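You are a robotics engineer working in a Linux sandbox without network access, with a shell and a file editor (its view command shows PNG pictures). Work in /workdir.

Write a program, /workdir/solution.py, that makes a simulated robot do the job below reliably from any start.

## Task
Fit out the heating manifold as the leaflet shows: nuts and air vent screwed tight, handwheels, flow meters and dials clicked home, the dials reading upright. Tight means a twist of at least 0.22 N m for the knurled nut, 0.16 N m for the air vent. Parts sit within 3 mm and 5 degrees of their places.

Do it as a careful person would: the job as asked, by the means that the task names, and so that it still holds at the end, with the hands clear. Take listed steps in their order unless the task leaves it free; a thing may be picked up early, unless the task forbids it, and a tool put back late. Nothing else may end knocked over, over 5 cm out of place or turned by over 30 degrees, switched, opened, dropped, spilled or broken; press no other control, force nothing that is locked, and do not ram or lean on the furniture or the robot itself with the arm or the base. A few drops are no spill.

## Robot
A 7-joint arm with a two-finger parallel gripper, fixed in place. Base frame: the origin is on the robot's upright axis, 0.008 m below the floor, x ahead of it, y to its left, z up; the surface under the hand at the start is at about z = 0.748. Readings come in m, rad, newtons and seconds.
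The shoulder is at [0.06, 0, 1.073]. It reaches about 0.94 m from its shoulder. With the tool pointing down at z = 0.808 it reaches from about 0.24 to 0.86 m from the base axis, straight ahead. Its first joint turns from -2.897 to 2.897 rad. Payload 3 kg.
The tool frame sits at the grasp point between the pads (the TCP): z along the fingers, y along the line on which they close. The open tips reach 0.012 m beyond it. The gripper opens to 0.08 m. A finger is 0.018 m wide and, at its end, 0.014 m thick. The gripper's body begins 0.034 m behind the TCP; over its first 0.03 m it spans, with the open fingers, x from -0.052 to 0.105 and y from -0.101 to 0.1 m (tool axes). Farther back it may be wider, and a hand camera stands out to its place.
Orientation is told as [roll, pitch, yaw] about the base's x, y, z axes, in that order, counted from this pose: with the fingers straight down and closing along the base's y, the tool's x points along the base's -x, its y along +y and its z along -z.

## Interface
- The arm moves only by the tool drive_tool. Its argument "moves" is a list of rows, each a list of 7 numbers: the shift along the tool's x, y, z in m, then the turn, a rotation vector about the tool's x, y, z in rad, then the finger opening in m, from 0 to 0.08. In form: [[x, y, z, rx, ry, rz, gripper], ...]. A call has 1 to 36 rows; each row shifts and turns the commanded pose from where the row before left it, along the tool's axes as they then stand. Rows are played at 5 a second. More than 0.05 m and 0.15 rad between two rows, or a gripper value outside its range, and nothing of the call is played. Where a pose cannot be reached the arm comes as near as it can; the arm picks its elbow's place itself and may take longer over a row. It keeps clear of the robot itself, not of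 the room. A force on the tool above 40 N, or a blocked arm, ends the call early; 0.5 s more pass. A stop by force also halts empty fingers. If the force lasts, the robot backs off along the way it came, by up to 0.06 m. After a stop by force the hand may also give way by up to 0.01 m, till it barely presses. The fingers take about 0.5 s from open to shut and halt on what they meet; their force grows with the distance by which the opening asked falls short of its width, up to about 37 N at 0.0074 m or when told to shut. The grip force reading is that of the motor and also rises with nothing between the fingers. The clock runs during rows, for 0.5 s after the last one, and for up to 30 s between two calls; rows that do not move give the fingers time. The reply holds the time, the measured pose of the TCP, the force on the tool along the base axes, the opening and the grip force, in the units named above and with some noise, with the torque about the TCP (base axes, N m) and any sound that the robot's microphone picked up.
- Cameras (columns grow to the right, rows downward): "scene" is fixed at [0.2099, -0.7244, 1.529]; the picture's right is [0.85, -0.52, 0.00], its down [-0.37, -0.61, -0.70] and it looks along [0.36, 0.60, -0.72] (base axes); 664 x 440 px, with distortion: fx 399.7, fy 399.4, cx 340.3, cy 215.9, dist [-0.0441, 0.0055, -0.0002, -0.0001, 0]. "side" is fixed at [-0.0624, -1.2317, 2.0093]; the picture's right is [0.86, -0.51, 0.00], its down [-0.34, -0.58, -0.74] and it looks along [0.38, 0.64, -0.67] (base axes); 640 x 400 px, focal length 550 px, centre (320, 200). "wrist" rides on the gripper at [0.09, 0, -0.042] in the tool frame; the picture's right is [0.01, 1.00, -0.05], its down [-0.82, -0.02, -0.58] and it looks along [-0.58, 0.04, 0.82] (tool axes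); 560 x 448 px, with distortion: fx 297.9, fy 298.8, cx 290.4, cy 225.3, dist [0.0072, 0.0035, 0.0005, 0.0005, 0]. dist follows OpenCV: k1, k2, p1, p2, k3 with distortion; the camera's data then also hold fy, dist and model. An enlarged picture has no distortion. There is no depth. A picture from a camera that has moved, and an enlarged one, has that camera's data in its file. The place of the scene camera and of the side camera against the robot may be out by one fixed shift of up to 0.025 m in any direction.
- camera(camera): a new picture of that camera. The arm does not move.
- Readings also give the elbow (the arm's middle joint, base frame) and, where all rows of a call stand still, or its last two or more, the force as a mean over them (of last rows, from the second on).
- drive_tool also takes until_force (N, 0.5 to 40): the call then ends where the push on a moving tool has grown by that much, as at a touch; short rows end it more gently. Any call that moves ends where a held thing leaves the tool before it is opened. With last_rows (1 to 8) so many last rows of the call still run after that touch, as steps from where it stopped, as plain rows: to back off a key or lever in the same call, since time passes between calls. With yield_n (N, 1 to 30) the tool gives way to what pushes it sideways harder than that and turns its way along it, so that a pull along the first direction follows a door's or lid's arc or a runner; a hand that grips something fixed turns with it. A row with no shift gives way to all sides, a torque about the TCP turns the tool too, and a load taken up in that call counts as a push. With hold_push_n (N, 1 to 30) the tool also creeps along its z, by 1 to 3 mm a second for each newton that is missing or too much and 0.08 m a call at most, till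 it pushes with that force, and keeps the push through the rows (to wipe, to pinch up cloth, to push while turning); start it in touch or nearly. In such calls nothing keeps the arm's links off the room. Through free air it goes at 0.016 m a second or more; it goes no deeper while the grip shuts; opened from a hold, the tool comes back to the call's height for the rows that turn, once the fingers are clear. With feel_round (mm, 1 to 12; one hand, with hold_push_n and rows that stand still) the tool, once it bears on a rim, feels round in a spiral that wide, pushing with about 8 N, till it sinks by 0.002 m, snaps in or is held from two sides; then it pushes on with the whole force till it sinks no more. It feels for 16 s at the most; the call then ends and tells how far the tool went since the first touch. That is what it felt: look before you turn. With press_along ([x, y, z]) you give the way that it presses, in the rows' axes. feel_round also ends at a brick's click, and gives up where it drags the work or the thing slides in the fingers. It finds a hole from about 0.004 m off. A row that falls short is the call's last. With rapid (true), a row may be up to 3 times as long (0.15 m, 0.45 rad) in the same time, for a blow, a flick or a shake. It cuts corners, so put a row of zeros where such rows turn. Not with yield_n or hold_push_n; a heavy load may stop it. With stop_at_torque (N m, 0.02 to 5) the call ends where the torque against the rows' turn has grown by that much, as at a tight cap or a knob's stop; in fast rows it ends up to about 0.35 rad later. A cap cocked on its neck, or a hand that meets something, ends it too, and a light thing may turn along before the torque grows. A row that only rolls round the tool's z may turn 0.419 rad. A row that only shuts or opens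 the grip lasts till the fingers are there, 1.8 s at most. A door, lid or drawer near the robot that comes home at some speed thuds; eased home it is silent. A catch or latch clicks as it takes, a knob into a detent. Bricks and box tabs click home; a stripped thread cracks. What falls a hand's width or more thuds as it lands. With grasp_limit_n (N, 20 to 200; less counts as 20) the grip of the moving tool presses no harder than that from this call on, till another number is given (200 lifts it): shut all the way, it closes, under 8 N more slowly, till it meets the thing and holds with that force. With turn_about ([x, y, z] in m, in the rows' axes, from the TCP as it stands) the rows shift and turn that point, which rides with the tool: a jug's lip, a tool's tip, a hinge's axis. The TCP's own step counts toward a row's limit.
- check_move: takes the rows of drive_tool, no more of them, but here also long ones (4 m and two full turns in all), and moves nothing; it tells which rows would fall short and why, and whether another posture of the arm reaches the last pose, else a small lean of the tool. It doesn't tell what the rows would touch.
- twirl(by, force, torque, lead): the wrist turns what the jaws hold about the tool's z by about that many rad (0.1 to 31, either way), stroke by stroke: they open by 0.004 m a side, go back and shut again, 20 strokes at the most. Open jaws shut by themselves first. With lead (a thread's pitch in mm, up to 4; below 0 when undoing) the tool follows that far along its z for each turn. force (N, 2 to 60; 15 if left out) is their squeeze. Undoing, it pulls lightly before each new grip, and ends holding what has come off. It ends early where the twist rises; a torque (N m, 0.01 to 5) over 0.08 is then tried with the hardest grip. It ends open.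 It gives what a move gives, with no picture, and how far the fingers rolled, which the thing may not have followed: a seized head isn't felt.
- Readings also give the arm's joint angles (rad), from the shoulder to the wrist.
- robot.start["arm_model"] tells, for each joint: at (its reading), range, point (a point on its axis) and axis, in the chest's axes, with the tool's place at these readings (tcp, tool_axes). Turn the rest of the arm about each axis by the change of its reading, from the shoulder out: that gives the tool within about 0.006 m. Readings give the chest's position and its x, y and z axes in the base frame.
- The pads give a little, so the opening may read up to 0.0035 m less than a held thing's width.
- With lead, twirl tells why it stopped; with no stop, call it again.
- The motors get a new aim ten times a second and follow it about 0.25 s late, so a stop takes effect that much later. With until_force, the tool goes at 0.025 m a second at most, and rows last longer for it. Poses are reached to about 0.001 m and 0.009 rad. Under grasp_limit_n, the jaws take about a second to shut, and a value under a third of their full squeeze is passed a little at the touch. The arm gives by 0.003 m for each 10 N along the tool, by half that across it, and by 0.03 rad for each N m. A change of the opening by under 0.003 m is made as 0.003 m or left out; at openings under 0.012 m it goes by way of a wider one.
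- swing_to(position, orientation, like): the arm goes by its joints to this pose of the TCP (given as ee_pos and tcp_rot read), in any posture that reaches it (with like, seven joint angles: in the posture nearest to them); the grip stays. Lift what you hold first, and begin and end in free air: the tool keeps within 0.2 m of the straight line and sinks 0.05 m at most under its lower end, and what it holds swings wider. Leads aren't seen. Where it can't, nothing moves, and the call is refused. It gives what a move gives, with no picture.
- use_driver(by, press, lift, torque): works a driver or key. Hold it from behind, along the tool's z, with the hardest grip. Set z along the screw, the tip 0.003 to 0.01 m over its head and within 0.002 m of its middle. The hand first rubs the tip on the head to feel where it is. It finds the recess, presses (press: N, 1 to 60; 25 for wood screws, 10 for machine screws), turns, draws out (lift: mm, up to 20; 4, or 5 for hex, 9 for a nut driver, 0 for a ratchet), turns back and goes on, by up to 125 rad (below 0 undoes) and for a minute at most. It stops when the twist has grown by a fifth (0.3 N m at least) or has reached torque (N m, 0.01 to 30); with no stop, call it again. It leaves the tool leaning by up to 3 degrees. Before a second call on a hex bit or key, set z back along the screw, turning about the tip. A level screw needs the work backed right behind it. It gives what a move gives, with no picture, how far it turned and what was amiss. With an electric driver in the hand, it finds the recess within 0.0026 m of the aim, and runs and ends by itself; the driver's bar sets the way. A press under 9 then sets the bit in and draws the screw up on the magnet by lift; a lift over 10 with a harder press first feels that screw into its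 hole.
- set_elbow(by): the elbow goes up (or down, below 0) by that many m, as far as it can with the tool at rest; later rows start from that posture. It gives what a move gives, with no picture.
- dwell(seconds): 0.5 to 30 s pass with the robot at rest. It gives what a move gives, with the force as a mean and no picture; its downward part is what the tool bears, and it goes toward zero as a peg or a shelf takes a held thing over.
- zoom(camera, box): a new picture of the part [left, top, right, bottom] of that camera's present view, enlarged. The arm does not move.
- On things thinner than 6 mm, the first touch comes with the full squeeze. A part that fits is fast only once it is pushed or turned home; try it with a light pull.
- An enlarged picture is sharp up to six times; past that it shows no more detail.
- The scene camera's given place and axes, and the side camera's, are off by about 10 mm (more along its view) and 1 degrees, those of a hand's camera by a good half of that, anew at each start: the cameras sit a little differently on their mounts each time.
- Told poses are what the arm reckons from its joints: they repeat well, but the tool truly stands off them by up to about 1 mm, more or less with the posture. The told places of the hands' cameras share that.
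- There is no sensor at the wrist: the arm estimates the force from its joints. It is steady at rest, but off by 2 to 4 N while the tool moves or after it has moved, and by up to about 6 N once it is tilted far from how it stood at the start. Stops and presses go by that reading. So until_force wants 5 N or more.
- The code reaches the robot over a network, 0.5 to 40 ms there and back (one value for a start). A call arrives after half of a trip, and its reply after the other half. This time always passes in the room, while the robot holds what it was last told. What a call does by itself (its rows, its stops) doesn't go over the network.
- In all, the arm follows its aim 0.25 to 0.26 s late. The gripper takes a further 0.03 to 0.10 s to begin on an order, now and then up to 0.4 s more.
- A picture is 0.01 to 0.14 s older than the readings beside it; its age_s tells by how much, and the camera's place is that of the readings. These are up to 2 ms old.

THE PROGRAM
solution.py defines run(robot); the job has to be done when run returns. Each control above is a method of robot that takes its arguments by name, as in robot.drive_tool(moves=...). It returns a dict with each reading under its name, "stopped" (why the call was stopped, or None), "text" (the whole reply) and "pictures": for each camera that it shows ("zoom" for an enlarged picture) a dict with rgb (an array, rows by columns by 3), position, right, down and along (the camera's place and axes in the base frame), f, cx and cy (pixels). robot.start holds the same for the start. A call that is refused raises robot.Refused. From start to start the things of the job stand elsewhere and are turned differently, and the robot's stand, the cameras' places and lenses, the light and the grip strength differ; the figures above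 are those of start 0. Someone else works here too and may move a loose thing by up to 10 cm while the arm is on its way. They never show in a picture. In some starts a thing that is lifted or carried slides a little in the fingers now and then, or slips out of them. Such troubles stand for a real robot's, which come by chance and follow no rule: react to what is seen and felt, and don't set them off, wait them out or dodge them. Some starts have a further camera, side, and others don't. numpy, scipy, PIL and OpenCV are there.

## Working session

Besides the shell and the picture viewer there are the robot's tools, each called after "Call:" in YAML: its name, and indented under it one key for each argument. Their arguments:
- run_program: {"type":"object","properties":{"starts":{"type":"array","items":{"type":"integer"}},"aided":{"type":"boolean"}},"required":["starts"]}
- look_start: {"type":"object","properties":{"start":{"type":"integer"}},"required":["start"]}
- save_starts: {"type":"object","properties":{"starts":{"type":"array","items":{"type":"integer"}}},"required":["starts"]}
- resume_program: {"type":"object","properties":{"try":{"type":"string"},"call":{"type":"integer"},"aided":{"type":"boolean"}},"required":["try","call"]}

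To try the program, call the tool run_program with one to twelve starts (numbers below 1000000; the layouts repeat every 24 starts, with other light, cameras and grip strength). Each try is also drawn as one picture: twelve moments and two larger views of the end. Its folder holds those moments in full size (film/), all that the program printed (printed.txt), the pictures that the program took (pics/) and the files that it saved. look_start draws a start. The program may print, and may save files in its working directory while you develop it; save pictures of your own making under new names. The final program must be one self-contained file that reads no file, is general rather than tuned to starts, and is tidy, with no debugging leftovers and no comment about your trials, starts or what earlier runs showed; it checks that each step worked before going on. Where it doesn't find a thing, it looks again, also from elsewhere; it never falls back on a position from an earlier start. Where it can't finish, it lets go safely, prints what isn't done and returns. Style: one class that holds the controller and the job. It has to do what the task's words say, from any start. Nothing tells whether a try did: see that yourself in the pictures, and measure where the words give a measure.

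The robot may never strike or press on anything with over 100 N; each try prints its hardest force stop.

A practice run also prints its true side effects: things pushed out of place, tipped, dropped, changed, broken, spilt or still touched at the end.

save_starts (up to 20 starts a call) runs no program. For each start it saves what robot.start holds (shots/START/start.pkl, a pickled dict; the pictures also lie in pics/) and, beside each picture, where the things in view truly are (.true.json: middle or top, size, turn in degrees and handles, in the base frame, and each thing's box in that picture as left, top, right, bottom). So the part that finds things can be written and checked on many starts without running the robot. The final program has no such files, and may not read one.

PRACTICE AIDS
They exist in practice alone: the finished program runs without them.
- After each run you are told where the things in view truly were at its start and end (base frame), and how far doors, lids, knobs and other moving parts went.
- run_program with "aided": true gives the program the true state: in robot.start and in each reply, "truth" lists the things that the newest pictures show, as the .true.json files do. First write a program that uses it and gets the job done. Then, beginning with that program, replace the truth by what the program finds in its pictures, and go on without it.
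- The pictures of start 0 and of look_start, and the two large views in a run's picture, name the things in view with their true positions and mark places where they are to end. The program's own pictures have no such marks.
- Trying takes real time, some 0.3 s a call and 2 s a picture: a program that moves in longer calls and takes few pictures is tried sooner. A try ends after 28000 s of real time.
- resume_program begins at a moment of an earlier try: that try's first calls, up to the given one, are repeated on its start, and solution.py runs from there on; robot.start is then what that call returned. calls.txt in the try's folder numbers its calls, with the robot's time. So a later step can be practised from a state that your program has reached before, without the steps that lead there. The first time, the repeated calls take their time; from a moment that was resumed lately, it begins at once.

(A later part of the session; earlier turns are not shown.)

```bash
cd /workdir && cat src/c_see.py
```

```text
    # ---- Pictures

    def look(self):
        return self.view_of(self.robot.camera(camera='wrist')['pictures']['wrist'])

    def visit(self, position, yaw, pitch=0.0):
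        self.hover(position, yaw, pitch)
        self.set_jaws(WIDE_OPEN)
        return self.look()

    def view_of(self, picture):
        """A picture freed of distortion, with its camera's pose and its edges."""
        lens = np.array([[picture['f'], 0, picture['cx'] - 0.5],
                         [0, picture.get('fy', picture['f']), picture['cy'] - 0.5], [0, 0, 1]])
        maps = cv2.initUndistortRectifyMap(lens, np.float64(picture.get('dist', np.zeros(5))),
                                           None, lens, picture['rgb'].shape[1::-1], cv2.CV_32FC1)
        rgb = cv2.remap(picture['rgb'], *maps, cv2.INTER_CUBIC, borderMode=cv2.BORDER_REPLICATE)
        axes = Rotation.from_matrix(np.c_[picture['right'], picture['down'], picture['along']])
        fingers = [(box_corners(box, 2) * MM + Y * self.opening / 2) * [1, side, 1]
                   for box in FINGER for side in (1, -1)]
        view = Record(rgb=rgb, lens=lens, told=(np.array(picture['position']), axes.as_matrix()),
                      edges=[edge_map(rgb, blur) for blur in (0.8, 2)],
                      fingers=[self.position + finger @ self.axes.T for finger in fingers])
        return self.remount(view)

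    def remount(self, view):
        """Corrects a view's pose by what is known of the camera's mount."""
        eye, axes = view.told
        view.eye, view.axes = eye + axes @ self.mount[:3], axes @ rotation(self.mount[3:])
        return view

    def classify(self, view, centre):
        """Gives each pixel its log odds for each material; none where known things show."""
        known = silhouette(view, view.fingers + self.fixtures + self.blocks
                           + [self.body(part) for part in self.fitted])
        known = cv2.dilate(np.uint8(known), np.ones((7, 7))) > 0
        pixels = np.dstack(np.indices(known.shape)[::-1])
        near = np.linalg.norm(unproject(view, pixels, centre[2]) - centre, axis=2) < 0.3
        bench = near & ~known if (near & ~known).sum() > 3000 else ~known
        tone = against_bench(view.rgb, bench)
        odds = np.dstack([-0.5 * (((tone - mean) / spread) ** 2).sum(2) - np.log(spread.prod())
                          for mean, spread in MATERIALS])
        bare = np.maximum(odds[..., BENCH], odds[..., SHADOW])
        floor = np.where(odds[..., BENCH] > 5, np.float32(-4), np.float32(-2))
        odds = np.maximum(odds - np.maximum(bare, -0.5)[..., None], floor[..., None])
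        odds[..., BENCH] = odds[..., SHADOW] = np.clip(bare - 3, -4, 3)
        odds[known] = odds[[0, -1]] = odds[:, [0, -1]] = 0
        view.odds = odds
        return view

    @staticmethod
    def drop_surroundings(view):
        """Takes the odds from all that runs out of the picture: floor, walls, other benches."""
        things = np.uint8(view.odds[..., BRASS:].max(2) > 0)
        _, labels = cv2.connectedComponents(cv2.erode(things, np.ones((5, 5))))
        outer = np.setdiff1d(np.r_[labels[[4, -5]].ravel(), labels[:, [4, -5]].ravel()], 0)
        view.odds[cv2.dilate(np.uint8(np.isin(labels, outer)), np.ones((9, 9))) > 0] = 0

    def blob(self, view, mask, size):
        """The pixel round which a mask is densest over a size in metres, and how dense."""
        blur = size * view.lens[0, 0] / (view.eye[2] - self.origin[2])
        _, density, _, pixel = cv2.minMaxLoc(cv2.GaussianBlur(np.float32(mask), (0, 0), blur))
        return density, np.array(pixel)

    @staticmethod
    def explain(views, solid):
        """Takes the odds from the pixels that a newly found thing accounts for."""
        for view in views:
            view.odds[cv2.dilate(np.uint8(silhouette(view, [solid])), np.ones((7, 7))) > 0] = 0

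    def match_faces(self, views, faces, guess, span):
        """Finds (x, y, yaw, scale) of a flat-faced thing by colour, then by its first face."""
        corner, first, second, materials = map(np.array, zip(*faces))
        shares = (0.5 + np.arange(800)[:, None] * [0.7548777, 0.5698403]) % 1
        sides, normals = np.stack([first, second], 1), np.cross(first, second)
        points = corner[:, None] + shares @ sides
        corners = (corner[:, None] + [(0, 0), (1, 0), (1, 1), (0, 1)] @ sides).reshape(-1, 3)

        def placed(poses, shape):
            feet = np.insert(poses[:, :2], 2, self.origin[2], 1)
            return rotated(shape, turn(2, poses[:, 2])) * poses[:, 3, None, None] + feet[:, None]

        def evidence(poses, count=None):
            places = placed(poses, points[:, :count].reshape(-1, 3))
            total, places = 0, places.reshape(len(poses), len(faces), -1, 3)
            outward = rotated(normals, turn(2, poses[:, 2]))[..., None]
            for view in views:
                area = np.maximum(unit(view.eye - places) @ outward, 0)[..., 0]
                total = total + (area * odds_at(view, places, materials[:, None])).mean(2).sum(1)
            return total * (poses[:, 3] / MM) ** 2

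        pose, _ = search(lambda poses: evidence(poses, 100), guess, span, 3000, rounds=5)
        pose, weight = search(evidence, pose, np.minimum(span, [0.02, 0.02, 0.08, 0.08 * MM]), 300)
        rim = np.linspace(corners[:4], corners[[1, 2, 3, 0]], 40).reshape(-1, 3)
        along = np.tile(unit(corners[[1, 2, 3, 0]] - corners[:4]), (40, 1)) @ turn(2, pose[2]).T
        matches = [edge_match(view, placed(pose[None], rim)[0], along) for view in views]
        doubt = np.minimum(span, [*[0.03 * first[0, 0] * MM] * 2, 0.03, 0.09 * MM])
        for coarse, share in ((True, 1), (False, 0.25)):
            pose, _ = search(lambda poses: sum(match(placed(poses, rim), coarse)
                                               for match in matches), pose, doubt * share, 2000)
        return Record(pose=pose, evidence=weight, solid=placed(pose[None], corners)[0])

    def body(self, part, every=25):
        """Points on the surface of a part where it is now."""
        frame = facing(part.foot, part.axis, SHOULDER)
        return part.foot + skin(part.kind)[0][::every] @ frame.T * self.scale

    def outline(self, view, kind, foot, axis):
        """Points and tangents of the edges that a round thing shows in a view."""
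        frame = facing(foot, axis, view.eye)
        eye = (view.eye - foot) @ frame / self.scale
        points, tangents = [], []
        for (last_radius, last_height, _), (radius, height, _) in itertools.pairwise(
                PROFILES[kind] if kind in KINDS else PROFILES[kind][1:]):
            ring = turn(2, np.linspace(0, 2 * np.pi, radius and int(3 * radius + 25), False))
            points.append(ring[:, :, 0] * radius + Z * height)
            tangents.append(ring[:, :, 1])
            if radius == last_radius < eye[0]:
                levels = np.arange(last_height + 0.6, height, 1.2 / unit(eye)[0])[:, None]
                for side in turn(2, np.arccos(radius / eye[0]) * np.array([1, -1]))[:, :, 0]:
                    points.append(side * radius + Z * levels)
                    tangents.append(Z * np.ones_like(levels))
        points, tangents = np.concatenate(points), np.concatenate(tangents)
        seen = visible(kind, points, eye)
        return foot + points[seen] @ frame.T * self.scale, tangents[seen] @ frame.T

    def centre_on_edges(self, view, kind, foot, span):
        """Shifts an upright round thing sideways onto its edges; gives its foot and the match."""
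        points, tangents = self.outline(view, kind, foot, Z)
        match = edge_match(view, points, tangents)
        shift, score = search(lambda shifts: match(points + shifts[:, None]),
                              np.zeros(3), [span, span, 0], 150)
        return foot + shift, score * in_picture(view, points).all()

    def colour_evidence(self, view, kind, feet, axes):
        """For poses of a part: its odds summed over its seen area in mm2, and that area."""
        slant = np.degrees(np.arccos(np.clip((unit(view.eye - feet) * axes).sum(1), -1, 1)))
        points, normals, materials, areas = (table[np.int32(slant / 10 + 0.5)]
                                             for table in patches(kind))
        frames = facing(feet, axes, view.eye)
        odds = odds_at(view, feet[:, None] + rotated(points, frames) * self.scale, materials)
        if kind in POLISHED:
            odds[(odds < 0) & (rotated(normals, frames)[..., 2] < 0.4)] *= 0.3
        return (odds * areas).sum(1), ((odds != 0) * areas).sum(1)

    def resting(self, kind, tilt, poses):
        """Feet and axes of a part that rests on the bench, its middle at (x, y, heading)."""
        radius, height, _ = np.array(PROFILES[kind]).T
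        lean = np.radians(tilt)
        axes = turn(2, poses[:, 2]) @ [np.sin(lean), 0, np.cos(lean)]
        level = self.origin[2] + (radius * np.sin(lean) - height * np.cos(lean)).max() * self.scale
        feet = poses[:, :2] - axes[:, :2] * middle_of(kind) * self.scale
        return np.insert(feet, 2, level, 1), axes

    def match_colours(self, view, kind, tilt, guess, swivel):
        def evidence(poses):
            return self.colour_evidence(view, kind, *self.resting(kind, tilt, poses))[0]

        pose, weight = search(evidence, guess, [0.02, 0.02, swivel], int(100 + 130 * swivel), 5)
        return Record(kind=kind, tilt=tilt, pose=pose, evidence=weight)

    def match_edges(self, view, part):
        """A copy of a resting part with its pose refined, rated by its edges and its colours."""
        (foot,), (axis,) = self.resting(part.kind, part.tilt, part.pose[None])
        pivot = np.r_[part.pose[:2], 0]
        points, tangents = self.outline(view, part.kind, foot, axis)
        match = edge_match(view, points, tangents)

        def score(changes):
            shifts = (pivot + changes * [1, 1, 0])[:, None]
            return match(rotated(points - pivot, turn(2, changes[:, 2])) + shifts)

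        swivel, count = (0.15, 1000) if part.tilt % 180 else (0, 400)
        change, edges = search(score, np.zeros(3), [0.004, 0.004, swivel], count)
        feet, axes = self.resting(part.kind, part.tilt, (part.pose + change)[None])
        (evidence,), (area,) = self.colour_evidence(view, part.kind, feet, axes)
        return Record(kind=part.kind, tilt=part.tilt, pose=part.pose + change, foot=feet[0],
                      axis=axes[0], evidence=evidence, edges=edges, colours=evidence / (area + 50),
                      merit=evidence * edges ** 3)

    def guess(self, view, pixel):
        """The three parts and resting poses that best explain what shows round a pixel."""
        trials = []
        for kind in filter(self.wanted, KINDS):
            for tilt in KINDS[kind].rests:
                (foot,), (axis,) = self.resting(kind, tilt, np.zeros((1, 3)))
                x, y, _ = unproject(view, pixel, foot[2] + axis[2] * middle_of(kind) * self.scale)
                lying = bool(tilt % 180)
                trials.append(self.match_colours(view, kind, tilt, [x, y, 0], np.pi * lying))
                if lying:
                    reverse = trials[-1].pose + [0, 0, np.pi]
                    trials.append(self.match_colours(view, kind, tilt, reverse, 0.4))
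        trials.sort(key=lambda part: -part.evidence)
        rivals = [part for part in trials[1:10] if part.evidence > 0.55 * trials[0].evidence]
        return sorted((self.match_edges(view, part) for part in trials[:1] + rivals),
                      key=lambda part: -part.merit)[:3]

    def identify(self, views, view, pixel, expected):
        """The part at a pixel of one view on which all views agree best; None if there is none."""
        guesses = self.guess(view, pixel)
        middle = self.body(guesses[0]).mean(0)
        guesses += [self.match_edges(view, part) for part in expected
                    if np.linalg.norm(part.pose[:2] - middle[:2]) < 0.025]
        around = middle + box_points([(-30, 30, -30, 30, 0, 0)], 6) * MM
        others = [other for other in views
                  if other is not view and (odds_at(other, around, BENCH) != 0).mean() > 0.6]
        for other in others:
            guesses += self.guess(other, project(other, middle))
        distinct = {(part.kind, part.tilt, np.cos(part.pose[2]) > 0): part
                    for part in sorted(guesses, key=lambda part: part.merit)}

        def rating(sightings):
            foreseen = any(part.axis @ sightings[0].axis > 0.9 for part in expected)
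            return sum(part.merit for part in sightings) * (1 + 0.15 * foreseen)

        best = max(([self.match_edges(other, part) for other in [view, *others]]
                    for part in distinct.values()), key=rating)
        return max(filter(self.credible, best), key=lambda part: part.merit, default=None)

    def wanted(self, kind):
        """How many parts of a kind are still to be fitted."""
        return KINDS[kind].count - sum(part.kind == kind for part in self.fitted)

    def stands_alone(self, solid):
        """Whether a solid lies mostly clear of the things that are known to be there."""
        own, *others = (cv2.convexHull(np.float32(points[:, :2] / MM)) for points in
                        [solid, *map(self.body, self.parts), *self.fixtures, *self.blocks])
        overlap = sum(max(cv2.intersectConvexConvex(own, other)[0], 0) for other in others)
        return overlap < 0.35 * cv2.contourArea(own)

    def credible(self, part):
        return (part.evidence > 300 and part.colours > 0.5 and part.edges + part.colours / 10 > 1
                and self.stands_alone(self.body(part)))

    def find_parts(self, views, view, centre, reach, expected=()):
        """Adds to the loose parts all others that one of the views shows round a point."""
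        pixels = np.dstack(np.indices(view.rgb.shape[:2])[::-1])
        ground = unproject(view, pixels, self.origin[2] + 0.015)
        untried = np.linalg.norm((ground - centre)[..., :2], axis=2) < reach
        for _ in range(25):
            density, pixel = self.blob(view, untried & (view.odds[..., BRASS:].max(2) > 2), 0.007)
            if density < 0.25:
                break
            untried &= np.linalg.norm(ground - ground[pixel[1], pixel[0]], axis=2) > 0.015
            if part := self.identify(views, view, pixel, expected):
                self.parts.append(part)
                self.explain(views, self.body(part))

    # ---- Finding the manifold and the things round it

    def find_manifold(self):
        """Spots the manifold in any picture and returns a view of it from above."""
        given = (self.view_of(picture) for picture in self.robot.start['pictures'].values())
        swept = (self.visit(turn(2, yaw) @ [0.45, 0, self.origin[2] + 0.36], yaw)
                 for yaw in (0, 0.7, -0.7))
        for view in itertools.chain(given, swept):
            centre = unproject(view, view.lens[:2, 2], self.origin[2])
            found = self.match_faces([self.classify(view, centre)], MANIFOLD_FACES,
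                                     [*centre[:2], heading(centre) - np.pi / 2, MM],
                                     [0.22, 0.22, 0.6, 0])
            x, y, yaw, _ = found.pose
            if found.evidence < 20000 or not 0.4 < np.hypot(x, y) < 0.85:
                continue
            centre = np.array([x, y, self.origin[2]])
            view = self.visit(centre + 0.33 * Z, yaw - np.pi / 2, 0.6)
            found = self.match_faces([self.classify(view, centre)], MANIFOLD_FACES, found.pose,
                                     [0.08, 0.08, 0.1, 0.1 * MM])
            if found.evidence > 60000:
                self.origin[:2], self.scale = found.pose[:2], found.pose[3]
                self.frame = turn(2, found.pose[2])
                return view
        raise RuntimeError('the manifold was not found')

    def on_manifold(self, points):
        return self.origin + np.asarray(points) @ self.frame.T * self.scale

    def sight_sockets(self, view):
        """Which sockets a view shows, and the pixels of the middles of their rims."""
        feet = self.on_manifold(SOCKETS)
        points, tangents = (np.concatenate(column)[::3] for column in
                            zip(*(self.outline(view, 'socket', foot, Z) for foot in feet)))
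        match = edge_match(view, points, tangents)

        def moved(changes, shape):
            turned = rotated(shape - self.origin, turn(2, changes[:, 3]))
            return turned + self.origin + changes[:, None, :3]

        change, _ = search(lambda changes: match(moved(changes, points), coarse=True),
                           np.zeros(4), [0.018, 0.018, 0.025, 0.02], 6000)
        change, _ = search(lambda changes: match(moved(changes, points)),
                           change, [0.002, 0.002, 0.004, 0.01], 600)
        feet, scores = map(np.array, zip(*(self.centre_on_edges(view, 'socket', foot, 0.0015)
                                           for foot in moved(change[None], feet)[0])))
        rims = project(view, feet + RIM * self.scale * Z)
        return Record(told=view.told, lens=view.lens, sockets=SOCKETS[scores > 0.7],
                      pixels=rims[scores > 0.7])

    def adjust(self, sightings):
        """Solves for the manifold's pose and size and the camera's mount; gives pixel errors."""
        prior = np.r_[self.origin[:2], ROUGH_BENCH, heading(self.frame[:, 0]), 1, np.zeros(6)]
        spread = np.array([1, 1, 0.01, 1, 0.1, 0.005, 0.005, 0.012, 0.01, 0.01, 0.01])

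        def errors(state):
            self.origin, self.frame = state[:3].copy(), turn(2, state[3])
            self.scale, self.mount = state[4] * MM, state[5:].copy()
            return np.concatenate([project(self.remount(seen),
                                           self.on_manifold(seen.sockets + RIM * Z)) - seen.pixels
                                   for seen in sightings]).ravel()

        best = least_squares(lambda state: np.r_[errors(state) / 0.7, (state - prior) / spread],
                             prior, loss='soft_l1', x_scale=spread)
        return errors(best.x)

    def calibrate(self, overview):
        """Looks at the sockets from all round, the hand upright and then pitched for height."""
        upright = [(0, 0, 0.14, np.pi), (0, 0, 0.14, 1.6), (0, -0.05, 0.22, 0), (0, 0, 0.14, -1.3),
                   (0, 0, 0.14, 0), (0, 0, 0.18, 0.8), (0, 0, 0.18, 2.4), (0, -0.03, 0.18, -0.6)]
        pitched = [(0.13, 0, 0.34, -1.57), (-0.13, 0, 0.34, 1.57), (-0.11, -0.05, 0.33, 2.4),
                   (0.11, -0.05, 0.33, -2.4)]
        sightings = [self.sight_sockets(overview)]
        self.adjust(sightings)
        for stations, pitch, needed in ((upright, 0, 6), (pitched, 1.15, 8)):
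            for *place, yaw in stations:
                view = self.visit(self.origin + self.frame @ place,
                                  heading(self.frame[:, 1]) + yaw, pitch)
                sightings.append(self.sight_sockets(view))
                errors, count = self.adjust(sightings), sightings[-1].pixels.size
                if count < 8 or np.median(np.abs(errors[-count:])) > 1.5:
                    sightings.pop()
                    self.adjust(sightings)
                if len(sightings) == needed:
                    break
            else:
                raise RuntimeError('the views of the manifold do not agree')

    def survey(self, attempt=0):
        """Looks over the bench from above and finds all loose things; each attempt elsewhere."""
        self.rise()
        shift, views = (0, 0.07, -0.07)[attempt % 3], []
        for x, y, pitch in [(0, 0, 0.7), (-0.33, 0, 0.75), (-0.32, -0.16, 0.6),
                            (0, -0.18, 0.6), (0.32, -0.16, 0.6), (0.33, 0, 0.75)]:
            position = self.origin + self.frame @ [x + shift, y, 0.33]
            yaw = heading(self.frame[:, 1] + unit(position * [1, 1, 0])) + np.pi
            views.append(self.visit(position, yaw, pitch))
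        self.take_stock(views)

    def take_stock(self, views):
        """Finds the leaflet, the wooden blocks and the parts in views from above."""
        self.blocks, self.parts = [], []
        for view in views:
            self.classify(view, (self.origin + np.r_[view.eye[:2], self.origin[2]]) / 2)
        if len(self.fixtures) == len(MANIFOLD):
            guess = [*self.on_manifold([0, 300, 0])[:2], heading(self.frame[:, 0]), MM]
            leaflet = self.match_faces(views, LEAFLET_FACES, guess, [0.15, 0.15, 0.25, 0.07 * MM])
            self.fixtures.append(leaflet.solid)
            self.explain(views, leaflet.solid)
        for view in views:
            self.drop_surroundings(view)
        for view in views * 2:
            density, pixel = self.blob(view, view.odds[..., WOOD] > 2, 0.04)
            if density > 0.12:
                guess = [*unproject(view, pixel, self.origin[2] + 0.02)[:2], 0, self.scale]
                block = max((self.match_faces(views, faces, guess, [0.09, 0.09, np.pi / 2, 0])
                             for faces in BLOCK_FACES), key=lambda found: found.evidence)
                if block.evidence > 12000 and self.stands_alone(block.solid):
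                    self.blocks.append(block.solid)
                    self.explain(views, block.solid)
        for view in views:
            self.find_parts(views, view, self.origin, 0.68)
        self.map_obstacles()

    def read_labels(self, view):
        """The handwheels in the order of the colours of the circuits' labels."""
        label = box_points([(-20, 20, LABEL_Y - 7, LABEL_Y + 7, 8, 8)], 1)

        def agreement(order):
            return sum((odds_at(view, self.on_manifold(label + x * X), WHEEL_COLOURS[name]) > 0)
                       .sum() for x, name in zip(CIRCUITS, order))
        return max(itertools.permutations(WHEEL_COLOURS), key=agreement)

    def read_dial(self, view, kind, foot):
        """The heading of the top of an upright dial's scale, from its red needle at zero."""
        hub = foot + PROFILES[kind][-1][1] * self.scale * Z
        size = np.array(view.rgb.shape[1::-1])
        middle = np.clip(project(view, hub), size / 7, size * 6 / 7)
        box = np.int32(np.r_[middle - size / 7, middle + size / 7]).tolist()
        close = self.view_of(self.robot.zoom(camera='wrist', box=box)['pictures']['zoom'])
        redness = np.log(np.float32(close.rgb) + 20) @ np.float32([1, -0.5, -0.5])
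        redness = cv2.GaussianBlur(redness, (0, 0), 2)
        needle = np.arange(3, 14, 0.25)[:, None] * X

        def score(lines):
            left, on, right = (
                sample(close, redness, hub + self.scale * rotated(
                    needle + (lines[:, 1, None, None] + aside) * Y,
                    turn(2, lines[:, 0] + NEEDLE_FROM_UP))) for aside in (-2, 0, 2))
            return (on - np.maximum(left, right)).mean(1)

        (up, _), contrast = search(score, [0, 0], [np.pi, 2.5], 3000, rounds=10)
        if contrast < 0.06:
            raise RuntimeError(f'the needle of the {kind} was not seen')
        return up

    def inspect(self, target, views):
        """Adds a close view of a part and its neighbours; returns the nearest one of its kind."""
        view = self.classify(self.look(), target.foot)
        views.append(view)
        known, self.parts = [part for part in self.parts if part is not target], []
        for part in sorted(known, key=lambda part: np.linalg.norm(part.foot - view.eye)):
            near = np.linalg.norm(part.foot - target.foot) < 0.12
            if near and in_picture(view, self.body(part)).all():
                again = self.match_edges(view, part)
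                if again.colours < -1:
                    continue
                part = again if self.credible(again) else part
            self.parts.append(part)
            self.explain([view], self.body(part))
        self.find_parts(views, view, target.foot, 0.13, [target])
        found = [part for part in self.parts
                 if part.kind == target.kind and in_picture(view, self.body(part)).mean() > 0.7]
        if not found:
            raise RuntimeError(f'the {target.kind} is not where it was thought to be')
        part = min(found, key=lambda part: np.linalg.norm(part.pose[:2] - target.pose[:2]))
        if part.kind in DIALS and part.tilt == 0:
            part.up = self.read_dial(view, part.kind, part.foot)
        return part
```

```bash
cd /workdir && cat dev/load.py dev/t_plan.py dev/ed.py dev/build.py dev/wrap.py dev/tr.sh; ls runs | tail -30; ls tmp
```

```text
import glob,sys,pickle,time,os
sys.path[:0]=['/workdir']
os.environ.setdefault('OPENBLAS_NUM_THREADS','1')
SRC=''.join(open(f).read() for f in sorted(glob.glob('/workdir/src/*.py')))
open('/workdir/tmp/all.py','w').write(SRC)
exec(compile(SRC,'/workdir/tmp/all.py','exec'))
from mont import mont
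np.set_printoptions(precision=2,suppress=True,linewidth=200)
def kind_of(t): return {'dial thermometer':'thermometer'}.get(t['name'],t['name'])
def reading(p,R,o,q=None): return {'ee_pos':p,'tcp_rot':Rotation.from_matrix(R@DOWN).as_euler('xyz'),'opening':o,'joint angles':q if q is not None else np.zeros(7),'stopped':None,'pictures':{'wrist':{'position':p+R@[.087,0,-.043],'along':R@[-.58,0,.82]}}}
def draw(f,v,parts,k=1,solids=()):
    im=cv2.resize(v.rgb[...,::-1],None,fx=k,fy=k,interpolation=cv2.INTER_CUBIC)
    for p in parts:
        P=f.outline(v,p.kind,p.foot,p.axis)[0]; q=np.int32((project(v,P[in_picture(v,P)])+.5)*k); im[q[:,1],q[:,0]]=(255,0,255)
    for s in solids:
        cv2.drawContours(im,[c*k for c in cv2.findContours(np.uint8(silhouette(v,[s])),0,1)[0]],-1,(0,0,255))
    return im
def events(run,what=None):
    for e in pickle.load(open(f'/workdir/runs/{run}/events.pkl','rb')):
        if what is None or e['what'] in what: yield e
def restore(run,e):
    f=ManifoldFitter.__new__(ManifoldFitter); f.finger_points=box_points(FINGER,4.6)*MM; f.hand_points=box_points(HAND,10)*MM; f.heights=None; f.__dict__.update(e['state'])
    pic=dict(e['pic']); pic['rgb']=cv2.imread(pic_file(run,pic['n']))[...,::-1].copy()
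    return f,f.view_of(pic)
def pic_file(run,n):
    N=[int(l.split()[0]) for l in open(f'/workdir/runs/{run}/trace.txt') if l.startswith('      ') and l.split()[0].isdigit() and l.split()[2] in ('camera','zoom')]
    F=sorted(glob.glob(f'/workdir/runs/{run}/pics/*.png'),key=lambda f:int(os.path.basename(f).split('_')[0]))
    return F[len(F)-len(N)+N.index(n)]
__name__='x'
exec(open('/workdir/dev/t_feas.py').read())
for s in map(int,sys.argv[1:]):
    f=world(s); out=[];t0=time.time()
    for kind,x,y in STEPS:
        goal=Record(kind=kind,foot=f.on_manifold([x,y,KINDS[kind].home]),axis=Z,tilt=0,short=0)
        for k in range(4):
            pl=f.choose(goal)
            if not pl: out.append(f'{kind} NONE'); break
            p=pl.part; w=np.int32((p.foot-f.origin)@f.frame/MM)[:2]; f.parts=[q for q in f.parts if q is not p]
            if pl.grip.room<4 or p.kind!=kind: out.append(f"{kind[:3]}:{p.kind[:3]}{'' if pl.place.target is goal else '>'+str(pl.place.target.tilt)} r{pl.grip.room} p{np.degrees(np.arccos(-pl.grip.axes[2,2])):.0f}{w}")
            if p.kind==kind: break
            sh=(f.spots[0]-p.foot)*[1,1,0]; p.foot=p.foot+sh; p.pose=p.pose+sh; f.parts.append(p)
        f.fitted.append(goal)
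    print(s,'%.1fs'%(time.time()-t0),' | '.join(out),flush=True)
import re,glob
def rep(old,new,n=1):
    hit=[f for f in sorted(glob.glob('/workdir/src/*.py')) if old in open(f).read()]
    assert len(hit)==1,(len(hit),old); s=open(hit[0]).read(); assert s.count(old)==n,(s.count(old),old); open(hit[0],'w').write(s.replace(old,new))
def meth(name,new):
    for f in sorted(glob.glob('/workdir/src/*.py')):
        s=open(f).read(); m=re.search(r'^    def %s\(.*?(?=^    def |^    @|^    # ----|^def |\Z)'%name,s,re.S|re.M)
        if m:
            tail='\n\n\n' if s[m.end():].startswith('def ') else '\n\n'
            open(f,'w').write(s[:m.start()]+(new.strip('\n')+tail if new else '')+s[m.end():]); return
    raise KeyError(name)
import glob,sys
s=''.join(open(f).read() for f in sorted(glob.glob('/workdir/src/*.py')))
o=dict(a.split('=',1) for a in sys.argv[1:] if '=' in a)
if 'final' not in sys.argv: s=s.replace('mishaps += 1','mishaps += 1; self.on_trouble()').replace('mishaps == 10','mishaps == 10 or self.looping()')+open('/workdir/dev/wrap.py').read()+f"RESUME={o.get('resume')!r}\nUNTIL={o.get('until',99)}\n"+(open(o['extra']).read() if 'extra' in o else '')
compile(s,'x','exec'); open('/workdir/solution.py','w').write(s); print(s.count('\n'),'lines')


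# ======== development harness ========
import pickle, time, traceback, copy, os
np.set_printoptions(precision=1, suppress=True, linewidth=250)
START = int(os.getcwd().split('start')[-1].split('_')[0]); LOG = open('trace.txt', 'w')
def log(*a): print(*a, file=LOG, flush=True)
class Spy:
    feels = 0
    def __init__(s, r): s.r, s.start, s.Refused, s.n, s.t, s.pic, s.truth = r, r.start if 'wrist' in r.start['pictures'] else dict(r.start, pictures=r.camera(camera='wrist')['pictures']), r.Refused, 0, 0, None, None
    def __getattr__(s, name):
        def call(**k):
            s.n += 1; s.feels += 'feel_round' in k
            try: r = getattr(s.r, name)(**k)
            except s.Refused as e: log('      REFUSED', name, e); print('REFUSED', name, str(e)[:150]); raise
            if 'moves' in k: m = np.array(k['moves']); k = dict(k, moves='%d %s' % (len(m), m[:, :6].sum(0) * 1000))
            if name == 'swing_to': k = {'like': np.round(k['like'], 2).tolist(), 'dq': round(float(np.abs(np.array(r['joint angles']) - k['like']).max()), 2)}
            s.t = r.get('t', s.t)
            if r.get('pictures'): s.pic = dict(list(r['pictures'].values())[0]); s.pic['rgb'] = None; s.pic['n'] = s.n; s.truth = r.get('truth')
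            x = {a: b for a, b in r.items() if 'stopped' not in a and a not in ('text', 't', 'ee_pos', 'tcp_rot', 'force', 'moment', 'opening', 'grasp_force', 'joint angles', 'elbow', 'chest position', 'chest axes', 'pictures', 'truth', "joints allow a turn about the tool's z of", 'mean force', 'stops so far')}
            log('     ', s.n, s.t, name, *k.values(), '>', *([np.array(r['ee_pos']) * 1000, 'F', r['force'], 'Mz', r['moment'][2], 'o', r['opening'], r['grasp_force'], (r['stopped'] or '')[:60], x or ''] if 'ee_pos' in r else []))
            if 'heard' in r and r['heard'] not in ('snap', 'thud'): print('heard', r['heard'], s.n)
            return r
        return call
def state(f): return copy.deepcopy({k: v for k, v in f.__dict__.items() if k not in ('robot', 'heights', 'finger_points', 'hand_points', 'notes', 'events')})
class Dev(ManifoldFitter):
    notes = []; events = []
    def asked(s, *a): return True
    def note(s, *a): log('  ', *a)
    def event(s, what, st, **k):
        s.events.append(dict(k, what=what, state=st, pic=s.robot.pic, truth=s.robot.truth)); pickle.dump(s.events, open('events.pkl', 'wb'))
    def local(s, p): return (p - s.origin) @ s.frame / s.scale
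    def look(s):
        v = super().look(); fr = traceback.extract_stack(); who = fr[-3].name if fr[-2].name == 'visit' else fr[-2].name
        s.event(who, state(s)); return v
    def inspect(s, t, V):
        s.target = t; s.nviews = len(V); p = super().inspect(t, V); s.note('inspect', p.kind, p.tilt, 'moved', (p.pose - t.pose) * [1000, 1000, 57], 'e%.2f c%.1f' % (p.edges, p.colours), len(s.parts)); return p
    def survey(s, *a):
        t = time.process_time(); super().survey(*a); m = ' '.join(sorted(p.kind[:3] + (str(p.tilt) if p.tilt != KINDS[p.kind].rests[0] else '') for p in s.parts))
        s.note('survey', m, '%.0fs' % (time.process_time() - t))
        odd = {k[:3]: n for k in KINDS if (n := sum(p.kind == k for p in s.parts) - s.wanted(k))}
        if odd or len(s.blocks) != 2: print('survey', s.robot.n, len(s.blocks), odd)
    def approach(s, *a):
        p = super().approach(*a); g = p.grip
        s.note('plan', g.kind, s.local(p.part.foot), 'room', g.room, 'pitch %.0f' % np.degrees(np.arccos(-g.axes[2, 2])), 'level', g.level, 'to', 'seat' if p.place.target.foot is not None else (p.place.target.tilt, p.place.target.short)); return p
    def feel_down(s, *a, **k):
        r = super().feel_down(*a, **k)
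        if s.held: s.note('foot', s.local(s.position + s.axes @ s.held.foot), r)
        return r
    def enter(s, t):
        s.pecks = s.robot.feels
        try: super().enter(t)
        finally:
            n = s.robot.feels - s.pecks; s.note('feels', n, s.held and s.local(s.position + s.axes @ s.held.foot)); s.notes.append('f' * n)
    def withstands(s, *a):
        t = super().withstands(*a); s.note('twist', t); s.notes.append('+' if t else '-'); return t
    def move(s, p, *a, **k):
        r = super().move(p, *a, **k)
        if not r: log('          err', (s.position - p) * 1000, Rotation.from_matrix(s.aim[1].T @ s.axes).as_rotvec() * 1000)
        return r
    def set_down(s, *a): s.notes.append('s'); return super().set_down(*a)
    seen = []
    def looping(s): return len(s.seen) > 3 and len(set(s.seen[-4:])) == 1 and 'slipped' not in s.seen[-1]
    def on_trouble(s):
        import sys
        e = sys.exc_info()[1]; s.seen.append(str(e)); s.note('TROUBLE', e, s.local(s.position))
        if 'slipped' in str(e): s.notes.append('(slip %d)' % s.robot.n)
        else: print('trouble', s.robot.n, str(e)[:100])
    def carry(s, place, above):
        super().carry(place, above)
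        if s.robot.truth: s.look()
    def fit(s, kind, st):
        if any(p.kind == kind and np.allclose(s.local(p.foot)[:2], st, atol=5) for p in s.fitted): return
        if len(s.fitted) >= UNTIL or not s.asked(kind, st): return
        pickle.dump(state(s), open('state%d.pkl' % len(s.fitted), 'wb')); log('STEP', len(s.fitted), kind, st, 'after call', s.robot.n, 't', s.robot.t)
        s.notes.append('|' + kind[0].upper()); super().fit(kind, st)
    def prepare(s):
        if RESUME:
            s.__dict__.update(pickle.load(open(RESUME, 'rb'))); s.read(s.robot.start); s.map_obstacles(); return list(WHEEL_COLOURS)
        return super().prepare()
def run(robot):
    f = Dev(Spy(robot)); t = time.time()
    try: f.run()
    except Exception: print(traceback.format_exc()[-900:])
    print(''.join(f.notes), 'fitted', len(f.fitted), 't %.0f real %.0f cpu %.0f' % (f.robot.t, time.time() - t, time.process_time()), 'yaw %.1f' % np.degrees(heading(f.frame[:, 0])))
    pickle.dump(state(f), open('end.pkl', 'wb'))
#!/bin/bash
# tr.sh run from to
awk -v a=$2 -v b=$3 '/^      [0-9]/{n=$1} n>=a&&n<=b' /workdir/runs/$1/trace.txt | sed 's/  */ /g; s/drive_tool/d/; s/stopped in row/stop/' | grep -v err | sed -E 's/8 5 .[^]]*]/feel/; s/swing_to/s/; s/the force on the tool changed.*/touch/' | cut -c1-${4:-230}
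022_start35
022_start49
023_start35
024_start50
024_start51
024_start52
024_start53
024_start54
024_start55
024_start56
024_start57
024_start58
024_start59
024_start72
024_start97
025_start53
026_start29
026_start34
026_start51
026_start54
026_start59
026_start72
026_start8
026_start97
027_start74
027_start75
027_start77
027_start79
027_start80
027_start96
a.png
all.py
b.png
cal.pkl
cal0.pkl
cal2.pkl
col.npy
d.py
e.py
o1
o1.txt
o2
o2.txt
p1.py
s0.png
s6.png
src_v1
src_v2
src_v3
t1.py
t2.py
t3.py
t4.py
t5.py
t6.py
t7.py
t8.py
t9.py
world0.pkl
world1.pkl
world10.pkl
world11.pkl
world2.pkl
world3.pkl
world4.pkl
world5.pkl
world6.pkl
world7.pkl
world8.pkl
world9.pkl
```

```bash
cd /workdir && ls runs/027_start80 && sed -n '146,170p' runs/027_start80/calls.txt | cut -c1-400; grep -E '^      (152|154|156|162) ' runs/027_start80/trace.txt | cut -c1-900; cat dev/t_feas.py
```

```text
calls.txt
end.pkl
events.pkl
film
film.png
pics
printed.txt
solution.py
state0.pkl
state1.pkl
state2.pkl
state3.pkl
state4.pkl
state5.pkl
trace.txt
146 472.5 s swing_to
147 475.0 s drive_tool
148 476.3 s drive_tool
149 480.7 s drive_tool
150 481.9 s drive_tool
151 483.0 s drive_tool
152 544.1 s twirl
153 545.3 s drive_tool
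154 605.7 s twirl
155 606.8 s drive_tool
156 632.7 s twirl
157 633.8 s drive_tool
158 659.7 s twirl
159 660.8 s drive_tool
160 687.2 s twirl
161 688.3 s drive_tool
162 689.1 s drive_tool
163 689.8 s drive_tool
164 690.5 s drive_tool
165 691.2 s drive_tool
166 692.0 s drive_tool
167 692.7 s drive_tool
      152 544.1 twirl 17.0 25 0.3 1.5 > [ 484.3 -458.3  820.3] F [-2.4, -2.3, -0.8] Mz -0.03 o 0.0453 0.0  {'fingers rolled': 17.0, 'strokes': 7}
      154 605.7 twirl 10.0 25 0.3 1.5 > [ 482.8 -456.8  823.9] F [0.3, -2.0, -1.5] Mz 0.07 o 0.0453 0.1  {'fingers rolled': 5.271, 'strokes': 9}
      156 632.7 twirl 6.0 25 0.3 1.5 > [ 482.9 -456.8  823.9] F [-0.2, -0.9, -1.1] Mz 0.06 o 0.0294 22.8 the arm has no room for the strokes {'fingers rolled': 0.035, 'strokes': 5}
      162 689.1 drive_tool 7 [   0.     0.  -118.3    0.     0.     0. ] > [ 482.9 -456.8  823.8] F [-0.7, -1.6, -1.3] Mz -0.02 o 0.0423 0.1  {'out of reach, approached as far as the arm can': 'row 1 (row 1: joint 7 at its end (1 is at the shoulder); short by 0.024 m and 0.0 rad)'}
exec(open('/workdir/dev/load.py').read())
import collections
STEPS=[('valve insert',x,REAR) for x in CIRCUITS]+[('knurled nut',x,REAR) for x in CIRCUITS]+[('air vent',VENT_X,REAR)]+[(k,x,REAR) for k,x in zip(WHEEL_COLOURS,CIRCUITS)]+[('flow meter',x,FRONT) for x in CIRCUITS]+[(k,DIAL_X,y) for k,y in zip(DIALS,(REAR,FRONT))]
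def world(s):
    f=ManifoldFitter(Record(start=reading([.5,0,1],DOWN,.08))); f.__dict__.update(pickle.load(open(f'tmp/world{s}.pkl','rb')))
    f.parts=[p for k in KINDS for p in sorted((p for p in f.parts if p.kind==k),key=lambda p:-p.edges)[:KINDS[k].count]]
    return f
def scatter(f,p,rs,hard=True):
    f.map_obstacles(p)
    while 1:
        w=[rs.uniform(-500,500),rs.uniform(80 if hard else -220,250),0]; pose=np.r_[f.on_manifold(w)[:2],rs.uniform(0,6.3)]
        (ft,),(ax,)=f.resting(p.kind,p.tilt,pose[None]); p.pose,p.foot,p.axis=pose,ft,ax
        if np.hypot(*pose[:2])<.94 and not f.heights[2][f.cells(f.body(p))].any(): return np.int32(w[:2])
def best(f,p):
    f.map_obstacles(p); b=0
    for g in sorted(f.grips(p),key=lambda g:g.cost):
        r=min(f.room(g.position+f.fingers(g.opening)@g.axes.T)+2,5)
        if r>max(b,2): r=min(r,f.room(g.position-.003*Z+f.hand_points@g.axes.T))
        else: continue
        if r>b and f.reach(g.position,g.axes): b=r
        if b>=4: break
    return b
if __name__=='__main__':
  for seed in range(int(sys.argv[1]),int(sys.argv[2])):
    rs=np.random.default_rng(seed); f=world(seed%12); i=rs.integers(15); kind=STEPS[i][0]; i=[s[0] for s in STEPS].index(kind)
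    p=[p for p in f.parts if p.kind==kind][0]; w=scatter(f,p,rs); allp=list(f.parts)
    f.fitted=[Record(kind=k,foot=f.on_manifold([x,y,KINDS[k].home]),axis=Z) for k,x,y in STEPS[:i]]; f.parts=[q for q in allp if f.wanted(q.kind)]
    a=best(f,p)
    if a<4:
        f.parts=[p]; b=best(f,p); f.fitted=[]; c=best(f,p)
        print(seed,kind[:5],w,'r%.2f'%np.hypot(*p.pose[:2]),'turn',a,'alone',b,'early+alone',c,flush=True)
```

```bash
cd /workdir && ls exp && cat > exp/stuck.py <<'EOF'
def run(robot):
    r = robot.start
    print('q', r['joint angles'], r['ee_pos'], r['tcp_rot'], r['opening'])
    print(r['text'][-600:])
    r = robot.drive_tool(moves=[[0,0,-0.002,0,0,0,0.045]]*2)
    print('up', r['joint angles'], r['ee_pos'], r['text'][:300])
    r = robot.drive_tool(moves=[[0,0,0,0,0,-0.1*np.sign(r['joint angles'][6]+0.8),0.045]]*3)
    print('turn', r['joint angles'], r['ee_pos'], r['text'][:300])
    r = robot.drive_tool(moves=[[0,0,-0.002,0,0,0,0.045]]*2)
    print('up', r['joint angles'], r['ee_pos'], r['text'][:300])
EOF
python dev/build.py extra=exp/stuck.py
```

```text
ax.py
base.py
c.py
collect.py
e1.py
e2.py
e3.py
e4.py
e5.py
kin.py
m0.py
x1.py
x10.py
x11.py
x2.py
x3.py
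x4.py
x9.py
1488 lines
```

Call:
resume_program:
  try: "027_start80"
  call: 154

```text
start 80: the program ran to its end; ended at 609 s after 3 calls; force stops 0; side effects: none; picture: runs/028_start80/film.png
truly, at the start (base frame, m): valve insert middle [0.619, -0.129, 0.767], turned 115.0 degrees; valve insert middle [0.683, 0.055, 0.767], turned -70.0 degrees; valve insert middle [0.84, -0.271, 0.767], turned -72.0 degrees; knurled nut middle [0.884, -0.037, 0.752], turned -41.0 degrees; knurled nut middle [0.767, -0.338, 0.752], turned -29.0 degrees; knurled nut middle [0.671, -0.116, 0.752], turned -153.0 degrees; blue handwheel middle [0.168, -0.558, 0.756], turned -136.0 degrees; green handwheel middle [0.277, -0.573, 0.756], turned -109.0 degrees; yellow handwheel middle [0.323, -0.563, 0.756], turned -132.0 degrees; flow meter middle [0.15, -0.709, 0.756], turned 1.0 degrees; flow meter middle [0.243, -0.523, 0.756], turned 90.0 degrees; flow meter middle [0.224, -0.743, 0.756], turned 15.0 degrees; pressure gauge middle [0.545, -0.49, 0.764], turned 94.0 degrees; dial thermometer middle [0.124, -0.589, 0.764], turned 77.0 degrees; air vent middle [0.06, -0.658, 0.76], turned 136.0 degrees; meter block middle [0.293, -0.638, 0.754], turned -167.0 degrees
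truly, at the end (base frame, m): valve insert middle [0.567, -0.38, 0.823], turned 132.0 degrees; valve insert middle [0.526, -0.419, 0.823], turned -62.0 degrees; valve insert middle [0.485, -0.458, 0.823], turned -89.0 degrees; knurled nut middle [0.485, -0.457, 0.816], turned 4.0 degrees; knurled nut middle [0.526, -0.419, 0.816], turned -42.0 degrees; knurled nut middle [0.566, -0.38, 0.816], turned 112.0 degrees; blue handwheel middle [0.168, -0.558, 0.756], turned -136.0 degrees; green handwheel middle [0.277, -0.573, 0.756], turned -109.0 degrees; yellow handwheel middle [0.323, -0.563, 0.756], turned -132.0 degrees; flow meter middle [0.15, -0.709, 0.756], turned 1.0 degrees; flow meter middle [0.243, -0.523, 0.756], turned 90.0 degrees; flow meter middle [0.224, -0.743, 0.756], turned 15.0 degrees; pressure gauge middle [0.536, -0.56, 0.764], turned -108.0 degrees; dial thermometer middle [0.124, -0.589, 0.764], turned 77.0 degrees; air vent middle [0.06, -0.658, 0.76], turned 136.0 degrees; leaflet middle [0.622, -0.666, 0.882], turned -129.0 degrees
q [0.246, 1.323, -1.319, 1.834, 1.389, 1.267, 2.091] [0.4827, -0.4568, 0.8239] [0.0, 0.002, 2.664] 0.0453
t: 605.7
ee_pos: [0.4827, -0.4568, 0.8239]
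tcp_rot: [0.0, 0.002, 2.664]
force: [0.3, -2.0, -1.5]
mean force: [0.36, -2.02, -1.54]
moment: [0.23, 0.08, 0.07]
opening: 0.0453
grasp_force: 0.1
joint angles: [0.246, 1.323, -1.319, 1.834, 1.389, 1.267, 2.091]
elbow: [0.381, -0.0011, 1.131]
chest position: [-0.0, -0.0001, 1.0731]
chest axes: [[1.0, 0.0, 0.0], [0.0, 1.0, 0.0], [0.0, 0.0, 1.0]]
fingers rolled: 5.271
strokes: 9
up [0.246, 1.323, -1.319, 1.834, 1.389, 1.267, 2.091] [0.4827, -0.4568, 0.8239] t: 606.6
ee_pos: [0.4827, -0.4568, 0.8239]
tcp_rot: [0.0, 0.002, 2.664]
force: [0.3, -2.0, -1.5]
moment: [0.23, 0.07, 0.07]
opening: 0.0453
grasp_force: 0.1
joint angles: [0.246, 1.323, -1.319, 1.834, 1.389, 1.267, 2.091]
elbow: [0.381, -0.0011, 1.131]
joints allow a turn about the tool's z of: [0.0
turn [0.239, 1.295, -1.299, 1.834, 1.367, 1.243, 1.791] [0.4828, -0.457, 0.8239] t: 607.7
ee_pos: [0.4828, -0.457, 0.8239]
tcp_rot: [0.0, 0.004, 2.969]
force: [-0.9, -0.6, 0.5]
moment: [0.14, -0.03, -0.01]
opening: 0.0453
grasp_force: 0.1
joint angles: [0.239, 1.295, -1.299, 1.834, 1.367, 1.243, 1.791]
elbow: [0.3801, -0.0041, 1.1378]
joints allow a turn about the tool's z of: [
up [0.241, 1.29, -1.304, 1.836, 1.36, 1.246, 1.794] [0.4826, -0.4573, 0.8274] t: 608.7
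ee_pos: [0.4826, -0.4573, 0.8274]
tcp_rot: [0.002, 0.003, 2.965]
force: [-1.5, -0.4, -1.0]
moment: [0.03, -0.13, -0.05]
opening: 0.0453
grasp_force: 0.1
joint angles: [0.241, 1.29, -1.304, 1.836, 1.36, 1.246, 1.794]
elbow: [0.3801, -0.0039, 1.1401]
joints allow a turn about the tool's z of:
```

```bash
cd /workdir && cat > exp/tw.py <<'EOF'
def run(robot):
    r = robot.start
    K = "joints allow a turn about the tool's z of"
    print('q', r['joint angles'], r.get(K))
    for by in (1, 1, 1, 2.4, 5):
        r = robot.twirl(by=by, force=25, torque=0.3, lead=1.5)
        print(by, r['joint angles'], r['ee_pos'], r['fingers rolled'], r['strokes'], r.get(K), r['t'])
    d = -2.2 - r['joint angles'][6]
    r = robot.drive_tool(moves=[[0,0,0,0,0,d/20,0.045]]*20)
    print('turn', r['joint angles'], r.get(K))
    for by in (2.4, 5, 5):
        r = robot.twirl(by=by, force=25, torque=0.3, lead=1.5)
        print(by, r['joint angles'], r['ee_pos'], r['fingers rolled'], r['strokes'], r.get(K), r['t'])
        d = -2.2 - r['joint angles'][6]
        r = robot.drive_tool(moves=[[0,0,0,0,0,d/20,0.045]]*20)
        print('turn', r['joint angles'], r.get(K))
EOF
python dev/build.py extra=exp/tw.py
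```

```text
1494 lines
```

Call:
resume_program:
  try: "027_start80"
  call: 151

```text
start 80: the program ran to its end; ended at 630 s after 12 calls; force stops 0; side effects: none; picture: runs/029_start80/film.png
truly, at the start (base frame, m): valve insert middle [0.619, -0.129, 0.767], turned 115.0 degrees; valve insert middle [0.683, 0.055, 0.767], turned -70.0 degrees; valve insert middle [0.84, -0.271, 0.767], turned -72.0 degrees; knurled nut middle [0.884, -0.037, 0.752], turned -41.0 degrees; knurled nut middle [0.767, -0.338, 0.752], turned -29.0 degrees; knurled nut middle [0.671, -0.116, 0.752], turned -153.0 degrees; blue handwheel middle [0.168, -0.558, 0.756], turned -136.0 degrees; green handwheel middle [0.277, -0.573, 0.756], turned -109.0 degrees; yellow handwheel middle [0.323, -0.563, 0.756], turned -132.0 degrees; flow meter middle [0.15, -0.709, 0.756], turned 1.0 degrees; flow meter middle [0.243, -0.523, 0.756], turned 90.0 degrees; flow meter middle [0.224, -0.743, 0.756], turned 15.0 degrees; pressure gauge middle [0.545, -0.49, 0.764], turned 94.0 degrees; dial thermometer middle [0.124, -0.589, 0.764], turned 77.0 degrees; air vent middle [0.06, -0.658, 0.76], turned 136.0 degrees; meter block middle [0.293, -0.638, 0.754], turned -167.0 degrees
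truly, at the end (base frame, m): valve insert middle [0.567, -0.38, 0.823], turned 132.0 degrees; valve insert middle [0.526, -0.419, 0.823], turned -62.0 degrees; valve insert middle [0.485, -0.458, 0.823], turned -89.0 degrees; knurled nut middle [0.485, -0.457, 0.816], turned 2.0 degrees; knurled nut middle [0.526, -0.419, 0.816], turned -42.0 degrees; knurled nut middle [0.566, -0.38, 0.816], turned 112.0 degrees; blue handwheel middle [0.168, -0.558, 0.756], turned -136.0 degrees; green handwheel middle [0.277, -0.573, 0.756], turned -109.0 degrees; yellow handwheel middle [0.323, -0.563, 0.756], turned -132.0 degrees; flow meter middle [0.15, -0.709, 0.756], turned 1.0 degrees; flow meter middle [0.243, -0.523, 0.756], turned 90.0 degrees; flow meter middle [0.224, -0.743, 0.756], turned 15.0 degrees; pressure gauge middle [0.536, -0.56, 0.764], turned -108.0 degrees; dial thermometer middle [0.124, -0.589, 0.764], turned 77.0 degrees; air vent middle [0.06, -0.658, 0.76], turned 136.0 degrees; leaflet middle [0.622, -0.666, 0.882], turned -129.0 degrees
q [-0.798, 0.585, -0.028, 1.923, 0.033, 0.634, -0.037] [2.618, -4.189]
1 [-0.545, 0.609, -0.288, 1.918, 0.276, 0.653, 0.81] [0.4843, -0.4584, 0.8231] 0.995 1 None 489.3
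1 [-0.333, 0.665, -0.511, 1.906, 0.492, 0.696, 1.669] [0.4842, -0.4581, 0.8225] 0.995 1 None 495.1
1 [-0.291, 0.682, -0.557, 1.901, 0.534, 0.71, 1.859] [0.484, -0.4582, 0.8223] 0.995 1 None 507.8
2.4 [-0.393, 0.646, -0.445, 1.911, 0.415, 0.675, 1.182] [0.4841, -0.4586, 0.8221] 2.409 3 None 530.2
5 [-0.592, 0.602, -0.236, 1.923, 0.201, 0.635, 0.024] [0.4843, -0.4584, 0.8216] 4.992 3 None 557.4
turn [-1.009, 0.597, 0.188, 1.925, -0.194, 0.63, -1.948] [4.712, -2.094]
2.4 [-0.553, 0.609, -0.276, 1.923, 0.246, 0.639, 0.171] [0.4843, -0.4582, 0.8208] 2.409 2 None 569.4
turn [-0.993, 0.597, 0.173, 1.927, -0.187, 0.625, -1.925] [4.712, -2.094]
5 [-0.639, 0.599, -0.188, 1.93, 0.162, 0.62, -0.297] [0.4841, -0.4585, 0.8199] 4.992 3 None 592.8
turn [-0.991, 0.595, 0.171, 1.934, -0.192, 0.613, -1.967] [4.712, -2.094]
5 [-0.648, 0.597, -0.18, 1.932, 0.171, 0.616, -0.354] [0.4837, -0.4581, 0.819] 3.368 5 None 625.4
turn [-0.991, 0.597, 0.171, 1.93, -0.169, 0.62, -1.977] [4.712, -2.094]
```

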